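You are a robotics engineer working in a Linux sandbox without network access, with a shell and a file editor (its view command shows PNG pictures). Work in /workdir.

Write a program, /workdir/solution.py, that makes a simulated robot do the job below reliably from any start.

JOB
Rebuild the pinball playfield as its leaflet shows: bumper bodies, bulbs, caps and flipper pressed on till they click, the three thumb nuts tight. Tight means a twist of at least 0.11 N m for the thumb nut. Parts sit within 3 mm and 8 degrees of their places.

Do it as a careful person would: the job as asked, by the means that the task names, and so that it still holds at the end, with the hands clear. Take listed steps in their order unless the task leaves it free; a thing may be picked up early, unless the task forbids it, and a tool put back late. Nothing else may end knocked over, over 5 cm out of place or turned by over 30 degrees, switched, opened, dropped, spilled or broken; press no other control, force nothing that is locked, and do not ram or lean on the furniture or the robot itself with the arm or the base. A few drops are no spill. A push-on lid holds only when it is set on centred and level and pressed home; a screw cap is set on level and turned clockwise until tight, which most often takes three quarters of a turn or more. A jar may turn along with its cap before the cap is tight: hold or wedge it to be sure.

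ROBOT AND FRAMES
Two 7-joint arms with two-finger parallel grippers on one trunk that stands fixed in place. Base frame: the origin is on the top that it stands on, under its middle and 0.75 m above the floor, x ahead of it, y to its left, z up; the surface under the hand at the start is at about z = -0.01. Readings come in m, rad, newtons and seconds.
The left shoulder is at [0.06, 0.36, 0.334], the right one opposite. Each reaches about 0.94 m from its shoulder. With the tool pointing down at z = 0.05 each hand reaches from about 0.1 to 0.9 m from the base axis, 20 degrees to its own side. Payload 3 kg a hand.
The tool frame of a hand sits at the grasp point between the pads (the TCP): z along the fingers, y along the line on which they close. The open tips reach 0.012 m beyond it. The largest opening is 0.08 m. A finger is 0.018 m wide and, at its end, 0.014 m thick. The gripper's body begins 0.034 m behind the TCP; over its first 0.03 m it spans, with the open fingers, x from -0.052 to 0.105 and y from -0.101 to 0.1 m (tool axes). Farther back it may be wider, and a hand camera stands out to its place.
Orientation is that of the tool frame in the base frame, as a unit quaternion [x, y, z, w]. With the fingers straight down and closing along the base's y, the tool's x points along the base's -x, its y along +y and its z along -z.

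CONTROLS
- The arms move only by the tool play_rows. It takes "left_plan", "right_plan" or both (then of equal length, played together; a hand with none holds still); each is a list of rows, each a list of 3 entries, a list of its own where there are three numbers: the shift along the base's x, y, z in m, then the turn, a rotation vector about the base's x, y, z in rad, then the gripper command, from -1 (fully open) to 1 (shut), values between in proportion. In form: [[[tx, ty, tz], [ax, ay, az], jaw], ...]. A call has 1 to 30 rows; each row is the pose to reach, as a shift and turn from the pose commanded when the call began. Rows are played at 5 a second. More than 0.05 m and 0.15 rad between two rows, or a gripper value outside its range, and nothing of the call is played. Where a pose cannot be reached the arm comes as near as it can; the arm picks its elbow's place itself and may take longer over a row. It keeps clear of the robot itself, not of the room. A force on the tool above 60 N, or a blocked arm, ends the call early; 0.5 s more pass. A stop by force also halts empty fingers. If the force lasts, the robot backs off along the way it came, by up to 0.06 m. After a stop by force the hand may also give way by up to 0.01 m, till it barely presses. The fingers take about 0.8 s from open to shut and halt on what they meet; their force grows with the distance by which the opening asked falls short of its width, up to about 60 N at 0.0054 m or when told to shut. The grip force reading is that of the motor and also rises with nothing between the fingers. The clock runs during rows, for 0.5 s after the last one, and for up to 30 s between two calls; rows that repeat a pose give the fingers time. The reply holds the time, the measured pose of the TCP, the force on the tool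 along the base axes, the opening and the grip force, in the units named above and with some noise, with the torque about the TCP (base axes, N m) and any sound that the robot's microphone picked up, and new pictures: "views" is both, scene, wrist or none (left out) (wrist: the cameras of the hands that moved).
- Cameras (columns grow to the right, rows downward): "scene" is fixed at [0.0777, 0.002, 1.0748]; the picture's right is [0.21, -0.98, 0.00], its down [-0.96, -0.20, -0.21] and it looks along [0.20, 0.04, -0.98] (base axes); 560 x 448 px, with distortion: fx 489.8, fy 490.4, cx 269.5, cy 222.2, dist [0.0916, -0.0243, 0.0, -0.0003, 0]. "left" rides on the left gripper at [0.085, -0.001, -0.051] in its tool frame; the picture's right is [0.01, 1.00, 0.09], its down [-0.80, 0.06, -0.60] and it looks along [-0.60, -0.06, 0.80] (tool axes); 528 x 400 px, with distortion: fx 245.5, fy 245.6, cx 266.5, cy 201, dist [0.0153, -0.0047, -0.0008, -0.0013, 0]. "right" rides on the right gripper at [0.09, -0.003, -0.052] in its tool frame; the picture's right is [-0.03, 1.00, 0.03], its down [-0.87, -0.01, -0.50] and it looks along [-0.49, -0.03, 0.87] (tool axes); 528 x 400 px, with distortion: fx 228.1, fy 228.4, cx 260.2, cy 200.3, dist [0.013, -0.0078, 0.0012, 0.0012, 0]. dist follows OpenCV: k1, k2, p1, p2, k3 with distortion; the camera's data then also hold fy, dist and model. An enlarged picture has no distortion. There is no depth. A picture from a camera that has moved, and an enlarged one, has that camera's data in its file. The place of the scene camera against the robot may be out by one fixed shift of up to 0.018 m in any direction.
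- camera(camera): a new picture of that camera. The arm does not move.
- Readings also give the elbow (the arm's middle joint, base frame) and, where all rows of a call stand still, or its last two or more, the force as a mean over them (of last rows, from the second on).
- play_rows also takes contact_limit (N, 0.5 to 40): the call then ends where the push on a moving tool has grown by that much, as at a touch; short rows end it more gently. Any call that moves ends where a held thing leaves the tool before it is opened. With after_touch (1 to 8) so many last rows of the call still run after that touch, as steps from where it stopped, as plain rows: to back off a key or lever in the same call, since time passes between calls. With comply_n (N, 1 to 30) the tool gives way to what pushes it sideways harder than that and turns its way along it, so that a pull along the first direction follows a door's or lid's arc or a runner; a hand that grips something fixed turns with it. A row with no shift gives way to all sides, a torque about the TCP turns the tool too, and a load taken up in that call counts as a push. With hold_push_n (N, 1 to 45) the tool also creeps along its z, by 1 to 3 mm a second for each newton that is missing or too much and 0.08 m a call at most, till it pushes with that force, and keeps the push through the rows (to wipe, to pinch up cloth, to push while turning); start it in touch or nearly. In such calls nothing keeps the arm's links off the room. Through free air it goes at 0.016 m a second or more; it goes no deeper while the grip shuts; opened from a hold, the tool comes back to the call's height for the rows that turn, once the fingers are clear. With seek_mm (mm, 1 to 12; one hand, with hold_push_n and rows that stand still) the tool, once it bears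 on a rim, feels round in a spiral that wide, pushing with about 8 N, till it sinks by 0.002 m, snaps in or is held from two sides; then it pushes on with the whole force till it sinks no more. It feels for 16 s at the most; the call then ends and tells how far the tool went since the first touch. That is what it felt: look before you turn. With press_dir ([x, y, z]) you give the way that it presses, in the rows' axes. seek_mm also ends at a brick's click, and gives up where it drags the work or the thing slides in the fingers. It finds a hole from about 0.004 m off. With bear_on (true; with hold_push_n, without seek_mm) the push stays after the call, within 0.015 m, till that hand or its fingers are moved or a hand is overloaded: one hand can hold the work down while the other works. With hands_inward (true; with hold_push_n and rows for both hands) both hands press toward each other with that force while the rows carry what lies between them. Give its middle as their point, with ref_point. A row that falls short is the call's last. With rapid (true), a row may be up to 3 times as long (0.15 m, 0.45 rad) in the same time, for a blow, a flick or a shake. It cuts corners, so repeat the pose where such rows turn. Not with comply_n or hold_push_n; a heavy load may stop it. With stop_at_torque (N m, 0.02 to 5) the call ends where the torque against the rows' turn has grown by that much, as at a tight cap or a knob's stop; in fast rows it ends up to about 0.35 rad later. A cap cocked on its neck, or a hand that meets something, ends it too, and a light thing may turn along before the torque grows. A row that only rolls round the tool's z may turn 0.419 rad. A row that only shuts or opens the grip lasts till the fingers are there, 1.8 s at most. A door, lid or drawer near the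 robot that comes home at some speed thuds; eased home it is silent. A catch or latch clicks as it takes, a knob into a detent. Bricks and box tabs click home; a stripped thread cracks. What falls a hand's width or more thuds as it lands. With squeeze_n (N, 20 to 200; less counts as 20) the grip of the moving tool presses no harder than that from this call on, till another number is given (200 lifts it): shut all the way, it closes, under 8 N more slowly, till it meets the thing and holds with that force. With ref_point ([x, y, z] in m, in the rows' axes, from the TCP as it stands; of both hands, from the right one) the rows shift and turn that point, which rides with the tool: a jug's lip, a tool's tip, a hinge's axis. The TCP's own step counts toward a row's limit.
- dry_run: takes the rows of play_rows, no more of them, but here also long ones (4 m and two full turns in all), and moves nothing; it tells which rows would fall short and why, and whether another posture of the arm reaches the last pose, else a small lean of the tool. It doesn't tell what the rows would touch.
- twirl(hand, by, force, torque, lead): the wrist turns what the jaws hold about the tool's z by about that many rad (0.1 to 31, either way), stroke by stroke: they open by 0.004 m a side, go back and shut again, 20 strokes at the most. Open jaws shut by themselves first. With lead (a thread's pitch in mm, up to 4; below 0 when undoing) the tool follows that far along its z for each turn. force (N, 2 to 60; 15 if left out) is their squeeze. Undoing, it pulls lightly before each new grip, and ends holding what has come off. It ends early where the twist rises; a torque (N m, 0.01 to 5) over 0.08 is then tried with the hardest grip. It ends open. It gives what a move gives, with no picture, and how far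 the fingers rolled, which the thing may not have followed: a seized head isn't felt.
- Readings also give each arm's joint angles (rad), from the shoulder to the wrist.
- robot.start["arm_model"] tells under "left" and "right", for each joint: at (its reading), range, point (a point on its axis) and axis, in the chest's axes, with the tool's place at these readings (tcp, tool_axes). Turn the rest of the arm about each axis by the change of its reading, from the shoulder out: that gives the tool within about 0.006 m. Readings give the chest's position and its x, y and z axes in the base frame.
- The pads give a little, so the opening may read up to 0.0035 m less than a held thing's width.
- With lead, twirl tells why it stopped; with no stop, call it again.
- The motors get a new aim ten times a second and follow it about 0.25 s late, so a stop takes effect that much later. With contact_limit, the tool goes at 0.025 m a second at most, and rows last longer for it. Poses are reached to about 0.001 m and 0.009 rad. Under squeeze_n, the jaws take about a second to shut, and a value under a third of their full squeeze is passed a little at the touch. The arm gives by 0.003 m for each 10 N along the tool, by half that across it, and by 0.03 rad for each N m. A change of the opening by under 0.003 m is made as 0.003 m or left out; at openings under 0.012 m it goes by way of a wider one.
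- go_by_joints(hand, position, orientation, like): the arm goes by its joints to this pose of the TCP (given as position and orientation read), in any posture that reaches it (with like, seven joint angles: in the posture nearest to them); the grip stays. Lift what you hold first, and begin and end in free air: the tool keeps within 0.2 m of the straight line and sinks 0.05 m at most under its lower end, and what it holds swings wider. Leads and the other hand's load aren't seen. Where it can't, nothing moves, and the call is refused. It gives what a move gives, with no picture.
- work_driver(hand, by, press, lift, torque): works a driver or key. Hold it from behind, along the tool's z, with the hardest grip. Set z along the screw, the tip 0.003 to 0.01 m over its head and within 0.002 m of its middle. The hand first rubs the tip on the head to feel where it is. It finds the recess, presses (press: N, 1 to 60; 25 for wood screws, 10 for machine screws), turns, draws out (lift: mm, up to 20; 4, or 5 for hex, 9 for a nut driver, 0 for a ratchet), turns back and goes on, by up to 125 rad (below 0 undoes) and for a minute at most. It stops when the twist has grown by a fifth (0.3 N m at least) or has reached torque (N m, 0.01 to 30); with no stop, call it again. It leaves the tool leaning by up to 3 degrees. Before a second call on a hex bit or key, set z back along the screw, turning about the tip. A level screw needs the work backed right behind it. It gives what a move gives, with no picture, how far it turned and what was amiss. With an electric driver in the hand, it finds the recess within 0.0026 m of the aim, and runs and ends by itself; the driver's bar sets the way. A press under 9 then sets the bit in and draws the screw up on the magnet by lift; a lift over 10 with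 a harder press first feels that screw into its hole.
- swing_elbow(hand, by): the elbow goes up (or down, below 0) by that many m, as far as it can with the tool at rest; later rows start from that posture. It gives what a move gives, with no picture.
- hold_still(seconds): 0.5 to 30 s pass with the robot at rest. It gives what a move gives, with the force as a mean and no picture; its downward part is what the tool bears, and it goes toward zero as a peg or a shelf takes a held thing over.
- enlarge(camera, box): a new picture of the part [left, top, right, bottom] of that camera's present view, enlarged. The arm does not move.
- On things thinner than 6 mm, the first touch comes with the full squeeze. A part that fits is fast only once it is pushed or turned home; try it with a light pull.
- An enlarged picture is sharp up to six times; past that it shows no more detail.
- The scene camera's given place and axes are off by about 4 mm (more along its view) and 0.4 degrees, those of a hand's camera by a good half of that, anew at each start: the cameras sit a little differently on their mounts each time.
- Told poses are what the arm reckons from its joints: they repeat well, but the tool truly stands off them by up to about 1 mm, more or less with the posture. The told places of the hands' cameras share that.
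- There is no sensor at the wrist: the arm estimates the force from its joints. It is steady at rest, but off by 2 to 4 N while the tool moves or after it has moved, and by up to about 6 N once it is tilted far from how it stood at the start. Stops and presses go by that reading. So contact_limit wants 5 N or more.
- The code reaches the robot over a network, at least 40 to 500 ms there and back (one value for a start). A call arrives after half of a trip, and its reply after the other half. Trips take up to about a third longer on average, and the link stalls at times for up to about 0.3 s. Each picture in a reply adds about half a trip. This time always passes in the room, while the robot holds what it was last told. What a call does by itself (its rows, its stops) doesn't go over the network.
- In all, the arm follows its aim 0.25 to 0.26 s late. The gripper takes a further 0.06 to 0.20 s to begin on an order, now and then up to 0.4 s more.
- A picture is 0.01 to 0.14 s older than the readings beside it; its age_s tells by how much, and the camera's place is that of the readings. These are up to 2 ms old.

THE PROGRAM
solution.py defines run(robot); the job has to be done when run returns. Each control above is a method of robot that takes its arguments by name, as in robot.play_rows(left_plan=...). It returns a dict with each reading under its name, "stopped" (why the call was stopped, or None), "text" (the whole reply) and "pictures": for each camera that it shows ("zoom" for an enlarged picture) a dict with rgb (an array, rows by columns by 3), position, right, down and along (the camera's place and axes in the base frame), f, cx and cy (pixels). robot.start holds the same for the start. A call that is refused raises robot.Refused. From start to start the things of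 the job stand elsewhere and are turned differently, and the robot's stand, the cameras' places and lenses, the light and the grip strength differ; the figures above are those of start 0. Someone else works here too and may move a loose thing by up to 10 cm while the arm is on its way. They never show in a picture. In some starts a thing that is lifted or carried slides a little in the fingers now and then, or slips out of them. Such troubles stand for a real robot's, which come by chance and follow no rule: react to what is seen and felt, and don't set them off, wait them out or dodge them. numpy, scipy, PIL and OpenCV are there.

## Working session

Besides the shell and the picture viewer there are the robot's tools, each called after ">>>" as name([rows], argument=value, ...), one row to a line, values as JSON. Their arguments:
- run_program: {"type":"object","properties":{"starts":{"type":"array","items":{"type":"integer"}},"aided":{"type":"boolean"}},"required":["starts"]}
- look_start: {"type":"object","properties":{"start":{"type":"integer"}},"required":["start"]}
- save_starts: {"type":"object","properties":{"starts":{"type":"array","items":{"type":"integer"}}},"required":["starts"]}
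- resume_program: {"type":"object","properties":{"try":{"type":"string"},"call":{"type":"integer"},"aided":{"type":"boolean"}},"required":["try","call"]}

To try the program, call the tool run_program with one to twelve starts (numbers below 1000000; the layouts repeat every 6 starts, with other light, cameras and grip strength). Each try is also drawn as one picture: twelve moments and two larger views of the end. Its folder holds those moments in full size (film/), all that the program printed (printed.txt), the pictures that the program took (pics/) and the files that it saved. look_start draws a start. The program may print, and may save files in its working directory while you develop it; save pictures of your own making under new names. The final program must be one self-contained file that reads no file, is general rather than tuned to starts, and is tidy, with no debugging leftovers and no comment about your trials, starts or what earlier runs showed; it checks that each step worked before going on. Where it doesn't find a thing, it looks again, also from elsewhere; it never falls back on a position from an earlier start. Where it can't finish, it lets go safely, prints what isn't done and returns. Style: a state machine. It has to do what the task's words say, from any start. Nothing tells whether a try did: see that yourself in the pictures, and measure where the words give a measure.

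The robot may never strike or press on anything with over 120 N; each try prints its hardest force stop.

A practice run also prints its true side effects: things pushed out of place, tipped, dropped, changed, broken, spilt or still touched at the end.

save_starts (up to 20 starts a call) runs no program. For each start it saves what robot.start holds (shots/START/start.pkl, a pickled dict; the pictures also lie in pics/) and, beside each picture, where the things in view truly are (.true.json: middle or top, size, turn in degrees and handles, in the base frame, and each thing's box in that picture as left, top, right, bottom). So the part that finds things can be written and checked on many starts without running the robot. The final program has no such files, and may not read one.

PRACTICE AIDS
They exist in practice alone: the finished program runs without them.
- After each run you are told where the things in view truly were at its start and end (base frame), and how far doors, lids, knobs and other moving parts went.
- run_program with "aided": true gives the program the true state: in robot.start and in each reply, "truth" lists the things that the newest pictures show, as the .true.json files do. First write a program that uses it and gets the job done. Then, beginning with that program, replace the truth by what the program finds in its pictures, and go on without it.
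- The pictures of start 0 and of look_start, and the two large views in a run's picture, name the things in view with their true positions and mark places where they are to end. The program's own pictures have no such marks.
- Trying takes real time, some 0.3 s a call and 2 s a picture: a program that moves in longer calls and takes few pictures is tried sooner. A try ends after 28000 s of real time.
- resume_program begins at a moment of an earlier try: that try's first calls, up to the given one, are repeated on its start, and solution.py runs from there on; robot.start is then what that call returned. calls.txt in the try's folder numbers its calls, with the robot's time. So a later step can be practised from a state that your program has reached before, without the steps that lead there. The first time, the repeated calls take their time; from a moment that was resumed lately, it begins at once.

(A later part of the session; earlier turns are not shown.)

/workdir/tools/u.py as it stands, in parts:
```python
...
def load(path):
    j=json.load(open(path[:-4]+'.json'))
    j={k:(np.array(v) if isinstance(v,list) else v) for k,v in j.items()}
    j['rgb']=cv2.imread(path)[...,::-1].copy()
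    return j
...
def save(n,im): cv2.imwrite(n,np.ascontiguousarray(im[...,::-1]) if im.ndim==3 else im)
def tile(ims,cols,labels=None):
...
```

View /tmp/a.png

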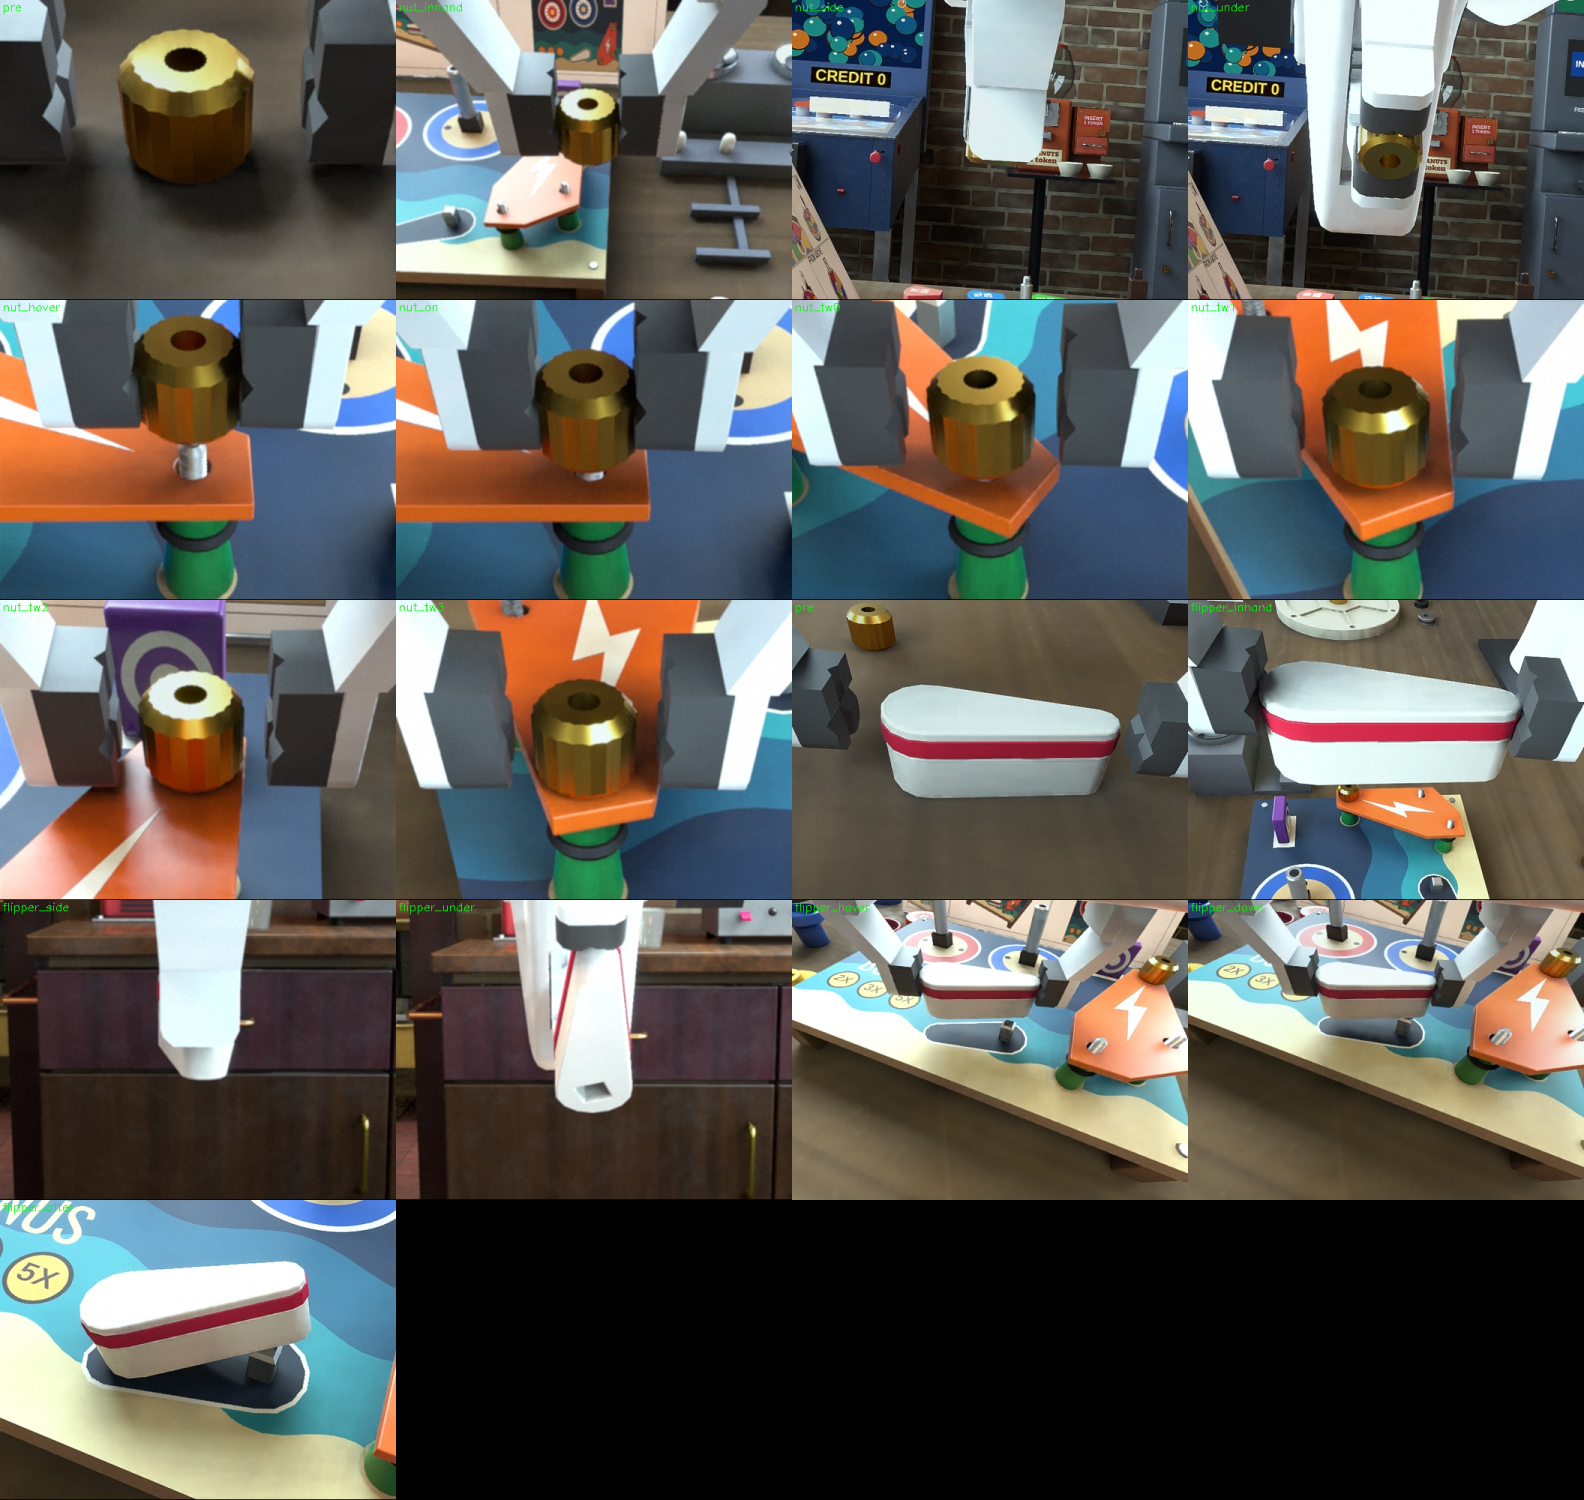

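```bash
cd /workdir; ls; ls tools runs shots; wc -l tools/*.py; cat tools/u.py tools/edge.py
```

```text
pics
runs
shots
solution.py
start0
tools
runs:
002_start1
003_start0
004_start0
005_start0
006_start0
007_start2
008_start0

shots:
0
1
10
11
2
3
4
5
6
7
8
9

tools:
base.py
edge.py
fitboard.py
mech.py
u.py
   51 tools/base.py
   40 tools/edge.py
   66 tools/fitboard.py
   50 tools/mech.py
   38 tools/u.py
  245 total
import json,glob,numpy as np,cv2,os
def load(path):
    j=json.load(open(path[:-4]+'.json'))
    j={k:(np.array(v) if isinstance(v,list) else v) for k,v in j.items()}
    j['rgb']=cv2.imread(path)[...,::-1].copy()
    return j
def mosaic(ps,f=None):
    f=f or ps[0]['f']
    ext=[((0-p['cx'])/p['f'],(0-p['cy'])/p['f'],(p['rgb'].shape[1]-p['cx'])/p['f'],(p['rgb'].shape[0]-p['cy'])/p['f']) for p in ps]
    e=np.array(ext); x0,y0=e[:,:2].min(0); x1,y1=e[:,2:].max(0)
    W,H=int((x1-x0)*f),int((y1-y0)*f)
    out=np.zeros((H,W,3),np.uint8)
    for p in ps:
        s=f/p['f']
        M=np.array([[s,0,-p['cx']*s-x0*f],[0,s,-p['cy']*s-y0*f]])
        w=cv2.warpAffine(p['rgb'],M,(W,H),flags=cv2.INTER_CUBIC); m=cv2.warpAffine(np.ones(p['rgb'].shape[:2],np.float32),M,(W,H))>0.99
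        out[m]=w[m]
    q=dict(ps[0]); q.update(rgb=out,f=f,cx=-x0*f,cy=-y0*f)
    return q
def save(n,im): cv2.imwrite(n,np.ascontiguousarray(im[...,::-1]) if im.ndim==3 else im)
def tile(ims,cols,labels=None):
    h=max(i.shape[0] for i in ims); w=max(i.shape[1] for i in ims)
    rows=(len(ims)+cols-1)//cols
    out=np.zeros((rows*h,cols*w,3),np.uint8)
    for k,i in enumerate(ims):
        if i.ndim==2: i=np.dstack([i]*3)
        out[k//cols*h:k//cols*h+i.shape[0],k%cols*w:k%cols*w+i.shape[1]]=i
        if labels: cv2.putText(out,str(labels[k]),(k%cols*w+3,k//cols*h+14),0,0.5,(0,255,0),1)
    return out
def ray(p,u,v):
    d=np.array(p['right'])*(u-p['cx'])/p['f']+np.array(p['down'])*(v-p['cy'])/p['f']+np.array(p['along'])
    return np.array(p['position']),d/np.linalg.norm(d)
def tri(rays):
    A=sum(np.eye(3)-np.outer(d,d) for c,d in rays); b=sum((np.eye(3)-np.outer(d,d))@c for c,d in rays)
    X=np.linalg.solve(A,b); return X,max(np.linalg.norm(np.cross(X-c,d)) for c,d in rays)
def proj(p,X):
    v=(np.asarray(X)-p['position'])@np.array([p['right'],p['down'],p['along']]).T
    return np.stack([p['cx']+p['f']*v[...,0]/v[...,2],p['cy']+p['f']*v[...,1]/v[...,2]],-1)
import numpy as np,cv2
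from scipy.spatial.transform import Rotation as R
def camT(p):
    M=np.array([p['right'],p['down'],p['along']]).T
    T=np.eye(4); T[:3,:3]=R.from_matrix(M).as_matrix(); T[:3,3]=p['position']; return T
def se3(x):
    T=np.eye(4); T[:3,:3]=R.from_rotvec(x[3:6]).as_matrix(); T[:3,3]=x[:3]; return T
def ap(T,P): return P@T[:3,:3].T+T[:3,3]
def pix(p,V):
    x,y=V[...,0]/V[...,2],V[...,1]/V[...,2]
    if 'dist' in p:
        k1,k2,p1,p2,k3=p['dist']; r=np.minimum(x*x+y*y,4); g=1+k1*r+k2*r*r+k3*r**3
        x,y=x*g+2*p1*x*y+p2*(r+2*x*x),y*g+p1*(r+2*y*y)+2*p2*x*y
    return np.stack([p['cx']+p['f']*x,p['cy']+p.get('fy',p['f'])*y],-1)
def search(p,uv,n,L,thr=4):
    if 'fl' not in p: p['fl']=cv2.GaussianBlur(p['rgb'].astype(np.float32),(0,0),0.7)
    im=p['fl']; H,W=im.shape[:2]
    t=np.arange(-L-1.5,L+1.6,0.5)
    S=(uv[:,None]+t[None,:,None]*n[:,None]).astype(np.float32)
    v=cv2.remap(im,S[...,0],S[...,1],cv2.INTER_CUBIC,borderMode=cv2.BORDER_REPLICATE)
    g=np.linalg.norm(v[:,2:]-v[:,:-2],axis=2); t=t[1:-1]
    pk=(g[:,1:-1]>=g[:,:-2])&(g[:,1:-1]>g[:,2:])&(g[:,1:-1]>thr)
    sc=pk*np.sqrt(g[:,1:-1])*np.exp(-(t[1:-1]/L)**2*1.5)
    i=sc.argmax(1)+1; r=np.arange(len(uv))
    a,b,c=g[r,i-1],g[r,i],g[r,i+1]
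    off=t[i]+0.25*(a-c)/np.minimum(a-2*b+c,-1e-6)
    ok=(sc.max(1)>0)&(uv[:,0]>3)&(uv[:,1]>3)&(uv[:,0]<W-4)&(uv[:,1]<H-4)
    return np.where(ok,off,0),ok
def circ(x,y,r,z=0,n=60,a0=0,a1=2*np.pi):
    a=np.linspace(a0,a1,n,endpoint=False)
    return np.c_[x+r*np.cos(a),y+r*np.sin(a),0*a+z,-np.sin(a),np.cos(a),0*a]
def seg(a,b,n=10):
    a=np.array(a,float);b=np.array(b,float); t=np.linspace(.1,.9,n)[:,None]
    return np.c_[a+(b-a)*t,np.tile((b-a)/np.linalg.norm(b-a),(n,1))]
def rect(x,y,w,h,z=0,n=10):
    c=[(x-w/2,y-h/2,z),(x+w/2,y-h/2,z),(x+w/2,y+h/2,z),(x-w/2,y+h/2,z)]
    return np.vstack([seg(c[i-1],c[i],n) for i in range(4)])
def wave(v0,A,lam,u0):
    u=np.arange(-126,127,3.); k=2*np.pi/lam
    return np.c_[u,v0+A*np.cos(k*(u-u0)),0*u,1+0*u,-A*k*np.sin(k*(u-u0)),0*u]
```

```bash
cd /workdir; cat tools/fitboard.py tools/base.py tools/mech.py
```

```text
import sys,pickle; sys.path.insert(0,'tools')
from u import *; from edge import *
from scipy.optimize import least_squares
np.set_printoptions(precision=2,suppress=True,linewidth=160)
L=[p for p in pickle.load(open('runs/004_start0/log.pkl','rb')) if p['tag'].startswith('board') and not p['tag'].endswith('full')]
tags=sorted({p['tag'] for p in L})
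c,s=np.cos(np.radians(4)),np.sin(np.radians(4)); S=0.95
def P(x,y):
    a,b=x/7-130,100-y/7
    return [(a*c-b*s+2.2)/S,(a*s+b*c-1.5)/S]
G=dict(red=P(440,383),blue=P(1053,362),rad=[40,37,25.4,3,21],slot=P(1578,281)+[35,18,16.6,6.4],s1=P(1343,1206),s2=P(1596,1092),s3=P(1628,670),sr=[9],
 b=P(335,1000)+[27.1,11.2,9.9],w1=[P(1055,667)[1]-5.8,5.8,87.5,P(1055,667)[0]+2.5],w2=[P(1055,886)[1]-4.8,4.8,65.5,P(1055,886)[0]+1.5],w3=[P(535,1120)[1]-3.9,3.9,52.3,P(535,1120)[0]+1],out=[260,190])
G=dict(red=[-73,42],blue=[19,52],rad=[41.3,38,26.2,3,21.5],slot=[97,70,36.4,18.4,17,6.7],s1=[72,-72],s2=[109,-52],s3=[109,12],sr=[9.15],b=[-82,-52,28,11.5,10.2],w1=[0,6,90,24.45],w2=[-32,5,67.5,25.5],w3=[-72,4,54,-49.4],out=[270,200])
keys=list(G); g0=np.concatenate([G[k] for k in keys])
def un(g):
    o={};i=0
    for k in keys: o[k]=g[i:i+len(G[k])]; i+=len(G[k])
    return o
def model(g):
    o=un(g); E=[]
    for k in('red','blue'):
        for r in o['rad'][:3]: E.append(circ(*o[k],r))
        for sg in(-1,1): E.append(circ(o[k][0]+sg*o['rad'][4],o[k][1],o['rad'][3],n=16))
    E+=[rect(*o['slot'][:4]),rect(*o['slot'][:2],*o['slot'][4:])]
    E+=[circ(*o[k],o['sr'][0],n=30) for k in('s1','s2','s3')]
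    for i in(-1,0,1):
        for r in o['b'][3:]: E.append(circ(o['b'][0]+i*o['b'][2],o['b'][1],r,n=24))
    E+=[wave(*o[k]) for k in('w1','w2','w3')]
    E.append(rect(0,0,270,o['out'][1],n=50))
    return np.vstack(E)
yaw=np.radians(-92.75); ex=np.array([np.cos(yaw),np.sin(yaw),0]); ey=np.cross([0,0,1],ex)
B0=se3(np.r_[np.array([0.3975,0.0468,0.0308])-0.0022*ex+0.0015*ey,0,0,yaw])
ng=len(g0)
x=np.r_[g0,3.35,-.8,-1.5,4,-2,-3, 1.1,-1.8,.2,3.5,-1,-2.6, 1.1,-.8,-1.4,4,1.4,-3, 3.5,-6,-1.5,0,0,-3, .5,-4.7,-.2,1.5,1.8,-2.5, -.4,-4.8,-1.7,-1.5,1.8,-3]
for p in L: p['Ti']=np.linalg.inv(camT(p))
def pr(x,p,E):
    j=ng+6*tags.index(p['tag'])
    return pix(p,ap(p['Ti']@B0@se3(x[j:j+6]/1000),E*S/1000))
for it,Lw in enumerate([6,4,3,3,2,2]):
    E=model(x[:ng]); M=[]
    for p in L:
        uv=pr(x,p,E[:,:3]); t=pr(x,p,E[:,:3]+.1*E[:,3:])-uv; t/=np.linalg.norm(t,axis=1)[:,None]; n=t[:,::-1]*[1,-1]
        off,ok=search(p,uv,n,Lw); M.append((ok,(uv+off[:,None]*n)[ok],n[ok]))
    def res(x):
        E=model(x[:ng])
        return np.concatenate([((pr(x,p,E[ok,:3])-q)*n).sum(1) for p,(ok,q,n) in zip(L,M)]+[(x[:ng]-g0)*(10 if it<2 else .01)])
    r=least_squares(res,x,loss='cauchy',f_scale=Lw/6,max_nfev=8); x=r.x
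    print(Lw,len(r.fun),np.median(abs(r.fun)))
for k,v in un(x[:ng]).items(): print(k,v)
for i,t in enumerate(tags): print(t,x[ng+6*i:ng+6*i+6])
pickle.dump((tags,[B0@se3(x[ng+6*i:ng+6*i+6]/1000) for i in range(len(tags))],S),open('/tmp/bp.pkl','wb'))
E=model(x[:ng]); ims=[]
for p in L[:6]:
    im=p['rgb'].copy()
    for u in pr(x,p,E[:,:3]): cv2.circle(im,tuple(np.round(u).astype(int)),1,(255,0,255),-1)
    ims.append(im)
save('/tmp/a.png',tile(ims,3))

Bs=[B0@se3(x[ng+6*i:ng+6*i+6]/1000) for i in range(len(tags))]
Cs=[camT([p for p in L if p['tag']==t][0]) for t in tags]
pts=np.array([[-.1,-.08,0],[.1,-.08,0],[.1,.08,0],[-.1,.08,0]])
def rr(y):
    B=B0@se3(np.r_[y[:3],0,0,y[3]]/1000); D=se3(y[4:10]/1000); k=1+y[10]/1000
    return np.concatenate([(ap(C@D,ap(np.linalg.inv(C)@b,pts)*k)-ap(B,pts*k)).ravel()*1000 for C,b in zip(Cs,Bs)])
r=least_squares(rr,np.zeros(11)); print(r.x); print(r.fun.reshape(-1,4,3).mean(1))
B=B0@se3(np.r_[r.x[:3],0,0,r.x[3]]/1000); print(B[:3,3]*1000,np.degrees(np.arctan2(B[1,0],B[0,0])))
import numpy as np, cv2, time, pickle
from scipy.spatial.transform import Rotation as R
DOWN=R.from_quat([0,1,0,0])
def ori(yaw,tilt=0,roll=0): return R.from_euler('z',yaw,degrees=True)*DOWN*R.from_euler('y',tilt,degrees=True)*R.from_euler('x',roll,degrees=True)
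class B:
    def __init__(s,robot):
        s.r=robot; s.last=dict(robot.start); s.jaw={'left':-1,'right':-1}; s.log=[]
        s.mount={}; s.intr={}
        for h in ('left','right'):
            p=robot.start['pictures'].get(h) or robot.camera(camera=h)['pictures'][h]
            P,Q=s.pose(h)
            s.mount[h]=(Q.inv().apply(p['position']-P),Q.inv().as_matrix()@np.array([p['right'],p['down'],p['along']]).T)
            s.intr[h]=p
    def pose(s,h): return np.array(s.last[h+'_position']),R.from_quat(s.last[h+'_orientation'])
    def call(s,name,**k):
        r=getattr(s.r,name)(**k)
        if 'left_position' in r: s.last=r
        return r
    def go(s,h,p,q=None,jaw=None,step=0.045,hold=1,**k):
        P,Q=s.pose(h); q=Q if q is None else q
        d=np.array(p)-P; w=(q*Q.inv()).as_rotvec()
        if jaw is not None: s.jaw[h]=jaw
        n=int(max(1,np.ceil(np.linalg.norm(d)/step),np.ceil(np.linalg.norm(w)/0.14)))
        if n+hold>30:
            s.go(h,P+d/2,R.from_rotvec(w/2)*Q,step=step,hold=0); return s.go(h,p,q,step=step,hold=hold,**k)
        rows=[[list(d*(i+1)/n),list(w*(i+1)/n),s.jaw[h]] for i in range(n)]
        rows+=rows[-1:]*hold
        r=s.call('play_rows',**{h+'_plan':rows},**k)
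        P,Q=s.pose(h)
        if r['stopped'] is None and np.linalg.norm(P-p)>0.004: print('go',h,np.round(p,3),'err',np.round((P-p)*1000,1))
        return r
    def cam(s,h):
        P,Q=s.pose(h); return P+Q.apply(s.mount[h][0]),Q.as_matrix()@s.mount[h][1]
    def aim(s,h,X,q,dist,off=-18):
        d=R.from_euler('x',-off,degrees=True).apply([0,0,1])
        c=np.array(X)-dist*(q.as_matrix()@s.mount[h][1]@d)
        return c-q.apply(s.mount[h][0])
    def zoom(s,h,X,half,tag=''):
        c,M=s.cam(h); v=M.T@(np.array(X)-c); k=s.intr[h]
        H,W=k['rgb'].shape[:2]
        u=k['cx']+k['f']*v[0]/v[2]; w=k['cy']+k['f']*v[1]/v[2]
        hh=np.clip(k['f']*half/v[2],H/12,H/2); hw=hh*W/H
        u=np.clip(u,hw,W-hw); w=np.clip(w,hh,H-hh)
        z=s.r.enlarge(camera=h,box=[int(round(x)) for x in (u-hw,w-hh,u+hw,w+hh)])['pictures']['zoom']
        s.log.append(dict(z,tag=tag,hand=h,P=s.last[h+'_position'],Q=s.last[h+'_orientation'],J=s.last[h+'_joint angles']))
        return z
    def snap(s,h,tag=''):
        z=s.r.camera(camera=h)['pictures'][h]
        s.log.append(dict(z,tag=tag,hand=h,P=s.last.get(h+'_position'),Q=s.last.get(h+'_orientation'),J=s.last.get(h+'_joint angles')))
        return z
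    def dump(s): pickle.dump(s.log,open('log.pkl','wb'))
S=0.95; ZT=-0.0098; BC=np.array([0.3954,0.0450,0.0285]); BY=-93.18
def bp(u,v,w=0): return BC+R.from_euler('z',BY,degrees=True).apply(np.array([u,v,w])*S/1000)
def extra(r,h):
    o='left' if h=='right' else 'right'
    return ' | '.join(l.replace(h+'_','')[:(40 if l.startswith('stopped in row') else 400)] for l in r['text'].split('\n') if not l.startswith((o,'chest',h+'_joint',h+'_elbow',h+' joints',h+'_orient',h+'_mean',h+'_moment','t:',h+'_grasp')))
def fine(b,h,p,q,n=2):
    for i in range(n):
        b.go(h,p,q,hold=1)
        P,Q=b.pose(h)
        if np.linalg.norm(P-p)<0.00025 and (Q*q.inv()).magnitude()<0.004: break
def jawfor(w): return 1-2*w/0.08
def grip(b,h,j,**k):
    b.jaw[h]=j
    r=b.call('play_rows',**{h+'_plan':[[[0,0,0],[0,0,0],j]]*3},**k); print('  grip',extra(r,h)); return r
PARK={'left':[0.38,0.3,0.2],'right':[0.38,-0.25,0.2]}
def pick(b,h,x,y,tip,yaw,w,sq=200):
    q=ori(yaw)
    b.go(h,[x,y,0.17],q,jaw=jawfor(min(0.08,w+0.014)))
    fine(b,h,np.array([x,y,tip+0.035]),q); fine(b,h,np.array([x,y,tip+0.012]),q)
    b.zoom(h,[x,y,tip],max(w*.7,0.02),'pre')
    grip(b,h,1,squeeze_n=sq)
    b.go(h,[x,y,tip+0.07],q,step=0.012,hold=0)
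    r=b.go(h,[x,y,0.17],q); print('  lifted',extra(r,h))
def show(b,h,name,dz):
    o='left' if h=='right' else 'right'; sg=1 if o=='left' else -1
    P,Q=b.pose(h); b.zoom(h,P-[0,0,0.012+dz],0.04,name+'_inhand')
    X=np.array([0.42,-0.03*sg,0.25]); 
    b.go(h,X,ori(0)); q=ori(-90*sg,-50)
    b.go(o,b.aim(o,X-[0,0,0.012+dz],q,0.27,off=0),q)
    b.zoom(o,X-[0,0,0.012+dz],0.04,name+'_side')
    b.zoom(o,X+[0,0,0.03],0.11,name+'_hand')
    b.go(h,X,ori(0,0,45*sg*-1)); P,Q=b.pose(h)
    b.zoom(o,P+Q.apply([0,0,0.012+dz]),0.04,name+'_under')
    b.zoom(o,P+Q.apply([0,0,-0.03]),0.11,name+'_hand2')
    b.go(o,PARK[o],ori(0))
def put(b,h,X,z0,z1,yaw,w,name,press=0):
    q=ori(yaw)
    b.go(h,[X[0],X[1],0.17],q)
    fine(b,h,np.array([X[0],X[1],z0]),q,4)
    b.snap(h,name+'_hover')
    r=b.go(h,[X[0],X[1],z1-0.004],q,step=0.004,hold=0,contact_limit=7); print('  down',name,'goal',round(z1,4),extra(r,h))
    if press or r[h+'_position'][2]>z1+0.004:
        r=b.call('play_rows',**{h+'_plan':[[[0,0,0],[0,0,0],1]]*10},hold_push_n=press or 10); print('  push',extra(r,h))
    b.snap(h,name+'_down')
    P,Q=b.pose(h)
    grip(b,h,jawfor(min(0.08,w+0.008)))
    b.go(h,P+[0,0,0.06],q); b.zoom(h,[X[0],X[1],z1-0.02],0.045,name+'_after')
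    r=b.go(h,[X[0],X[1],0.17],q,views='wrist')
    for t in r.get('truth',[]):
        if np.hypot(*(np.array(t['centre'])-X)[:2])<0.02: print('   TRUE',{k:v for k,v in t.items() if k!='box'})
```

```bash
cd /workdir; ls shots/0 shots/0/pics runs/005_start0 runs/005_start0/film; python3 - <<'E'
import sys; sys.path.insert(0,'tools')
from u import *
ims=[cv2.imread(glob.glob(f'shots/{i}/pics/*scene.png')[0])[...,::-1] for i in range(12)]
save('/tmp/a.png',tile(ims,4,range(12)))
E
```

```text
runs/005_start0:
calls.txt
film
film.png
log.pkl
pics
printed.txt
solution.py

runs/005_start0/film:
00_0s.png
01_17s.png
02_36s.png
03_54s.png
04_72s.png
05_91s.png
06_110s.png
07_132s.png
08_155s.png
09_182s.png
10_214s.png
11_247s.png

shots/0:
pics
start.pkl

shots/0/pics:
000_left.json
000_left.png
000_left.true.json
000_right.json
000_right.png
000_right.true.json
000_scene.json
000_scene.png
000_scene.true.json
```

View /tmp/a.png

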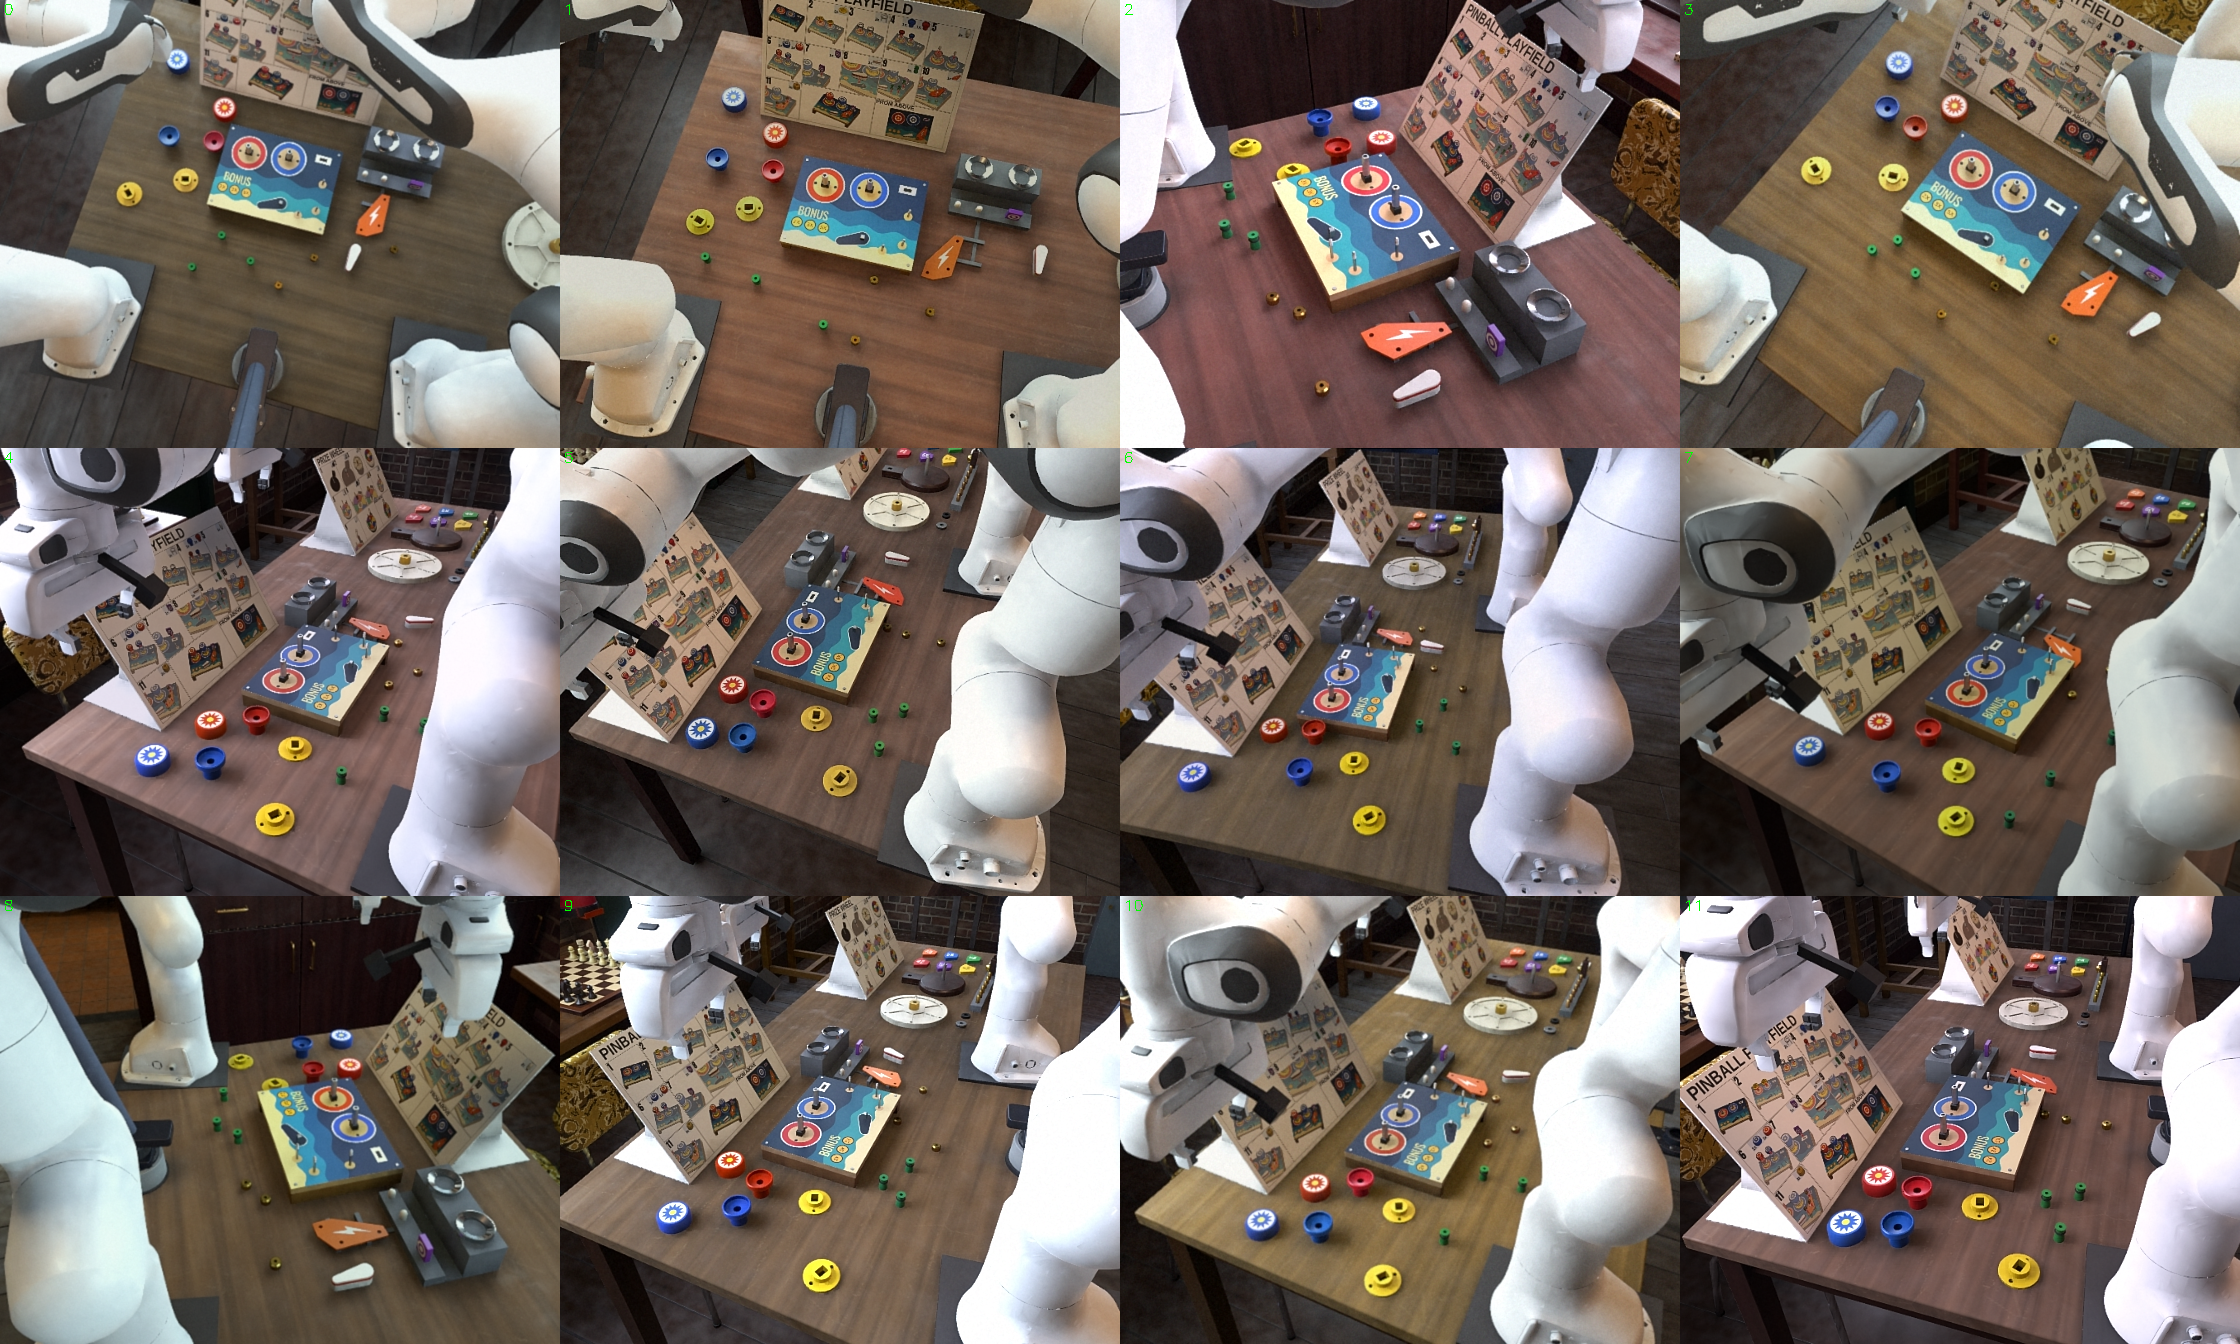

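```bash
cd /workdir; python3 - <<'E'
import sys,pickle; sys.path.insert(0,'tools')
from u import *
for r in ['004_start0','005_start0','006_start0','008_start0','007_start2']:
    L=pickle.load(open(f'runs/{r}/log.pkl','rb'))
    print(r,[p['tag'] for p in L])
L=[p for r in ['005_start0','006_start0','008_start0'] for p in pickle.load(open(f'runs/{r}/log.pkl','rb')) if p['tag'].endswith('_inhand')]
save('/tmp/a.png',tile([p['rgb'] for p in L],4,[p['tag']+p['hand'] for p in L]))
print({k:(v if k!='rgb' else v.shape) for k,v in L[0].items()})
s=pickle.load(open('shots/0/start.pkl','rb')); print(s.keys()); print({k:(v if k!='rgb' else v.shape) for k,v in s['pictures']['left'].items()}); print(s['arm_model']['left'])
E
```

```text
004_start0 ['board_0_0_full', 'board_0_0', 'board_0_0', 'board_0_0', 'board_0_0', 'board_0_0', 'board_0_0', 'board_-50_0_full', 'board_-50_0', 'board_-50_0', 'board_-50_0', 'board_-50_0', 'board_-50_0', 'board_-50_0', 'board_90_0_full', 'board_90_0', 'board_90_0', 'board_90_0', 'board_90_0', 'board_90_0', 'board_90_0', 'board_170_0_full', 'board_170_0', 'board_170_0', 'board_170_0', 'board_170_0', 'board_170_0', 'board_170_0', 'board_0_-35_full', 'board_0_-35', 'board_0_-35', 'board_0_-35', 'board_0_-35', 'board_0_-35', 'board_0_-35', 'board_90_-35_full', 'board_90_-35', 'board_90_-35', 'board_90_-35', 'board_90_-35', 'board_90_-35', 'board_90_-35', 'ring_0_0', 'ring_0_-30', 'ring_90_-30', 'bulb_0_0', 'bulb_0_-30', 'bulb_90_-30', 'target_0_0', 'target_0_-30', 'target_90_-30', 'shield_0_0', 'shield_0_-30', 'shield_90_-30', 'flipper_0_0', 'flipper_0_-30', 'flipper_90_-30', 'nut_0_0', 'nut_0_-30', 'nut_90_-30', 'skirt_0_0', 'skirt_0_-30', 'skirt_-90_-30', 'body_0_0', 'body_0_-30', 'body_-90_-30', 'cap_0_0', 'cap_0_-30', 'cap_-90_-30', 'post_0_0', 'post_0_-30',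 'post_-90_-30']
005_start0 ['pre', 'skirt_inhand', 'skirt_side', 'skirt_hand', 'skirt_under', 'skirt_hand2', 'skirt_hover', 'skirt_down', 'skirt_after', 'pre', 'ring_inhand', 'ring_side', 'ring_hand', 'ring_under', 'ring_hand2', 'ring_hover', 'ring_down', 'ring_after', 'pre', 'body_inhand', 'body_side', 'body_hand', 'body_under', 'body_hand2', 'body_hover', 'body_down', 'body_after', 'pre', 'bulb_inhand', 'bulb_side', 'bulb_hand', 'bulb_under', 'bulb_hand2', 'bulb_hover', 'bulb_down', 'bulb_after', 'pre', 'cap_inhand', 'cap_side', 'cap_hand', 'cap_under', 'cap_hand2', 'cap_hover', 'cap_down', 'cap_after']
006_start0 ['pre', 'target_inhand', 'target_side', 'target_hand', 'target_under', 'target_hand2', 'target_hover', 'target_down', 'target_after', 'pre', 'flipper_inhand', 'flipper_side', 'flipper_hand', 'flipper_under', 'flipper_hand2', 'flipper_hover', 'flipper_down', 'flipper_after', 'pre', 'post_inhand', 'post_side', 'post_hand', 'post_under', 'post_hand2', 'post_hover', 'post_down', 'post_after', 'pre', 'post_hover', 'post_down', 'post_after', 'pre', 'post_hover', 'post_down', 'post_after', 'pre', 'shield_inhand', 'shield_side', 'shield_hand', 'shield_under', 'shield_hand2', 'shield_hover', 'shield_down', 'shield_after', 'pre', 'nut_inhand', 'nut_side', 'nut_hand', 'nut_under', 'nut_hand2', 'nut_hover', 'nut_on', 'nut_tw0', 'nut_tw1', 'nut_tw2']
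008_start0 ['pre', 'nut_inhand', 'nut_side', 'nut_hand', 'nut_under', 'nut_hand2', 'nut_hover', 'nut_on', 'nut_tw0', 'nut_tw1', 'nut_tw2', 'nut_tw3', 'pre', 'flipper_inhand', 'flipper_side', 'flipper_hand', 'flipper_under', 'flipper_hand2', 'flipper_hover', 'flipper_down', 'flipper_after']
007_start2 ['trunk1', 'trunk2', 'base1', 'leaf', 'rightside', 'leftside']
{'position': array([0.2734, 0.227 , 0.2223]), 'right': array([-0.1832,  0.9797, -0.0811]), 'down': array([0.7735, 0.1945, 0.6032]), 'along': array([ 0.6068,  0.0478, -0.7934]), 'f': 512.1, 'cx': 233.4, 'cy': 52.1, 'age_s': 0.031, 'rgb': (399, 528, 3), 'tag': 'skirt_inhand', 'hand': 'left', 'P': [0.3576, 0.243, 0.1703], 'Q': [-0.086, 0.996, 0.003, 0.001], 'J': [0.033, -0.414, 0.419, 2.957, 0.29, 0.588, 0.351]}
dict_keys(['stopped', 'text', 't', 'left_position', 'left_orientation', 'left_force', 'left_moment', 'left_grip_width', 'left_grasp_force', 'left_joint angles', 'left_elbow', 'right_position', 'right_orientation', 'right_force', 'right_moment', 'right_grip_width', 'right_grasp_force', 'right_joint angles', 'right_elbow', 'chest position', 'chest axes', 'pictures', 'arm_model'])
{'position': array([0.3976, 0.3448, 0.319 ]), 'right': array([-0.012 ,  0.9961, -0.0867]), 'down': array([0.7964, 0.062 , 0.6015]), 'along': array([ 0.6045, -0.0619, -0.7942]), 'f': 245.5, 'cx': 266.5, 'cy': 201.0, 'fy': 245.6, 'dist': array([ 0.0153, -0.0047, -0.0008, -0.0013,  0.    ]), 'model': 'radial', 'age_s': 0.03, 'rgb': (400, 528, 3)}
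{'at': [0.01239, -0.28641, 0.0199, 2.56354, 0.0082, 0.86516, 0.02618], 'range': [[-2.86234, 2.86234], [-1.72788, 1.72788], [-2.86234, 2.86234], [0.10472, 3.03687], [-2.86234, 2.86234], [-0.57596, 3.12414], [-3.64774, 2.07694]], 'point': [[0.06, 0.36, 0.0], [0.06, 0.36, 0.0], [-0.0292, 0.3611, 0.3032], [0.0499, 0.3585, 0.3265], [0.3954, 0.3486, 0.14], [0.3954, 0.3486, 0.14], [0.4833, 0.3462, 0.0329]], 'axis': [[0.0, 0.0, -1.0], [0.0124, 0.9999, 0.0], [0.2824, -0.0035, -0.9593], [0.0316, 0.9995, 0.0056], [-0.7604, 0.0204, 0.6491], [0.0263, 0.9997, -0.0006], [0.0008, 0.0005, 1.0]], 'slides': [False, False, False, False, False, False, False], 'tcp': [0.4832, 0.3462, -0.0671], 'tool_axes': [[-1.0, 0.0002, 0.0008], [0.0002, 1.0, -0.0005], [-0.0008, -0.0005, -1.0]]}
```

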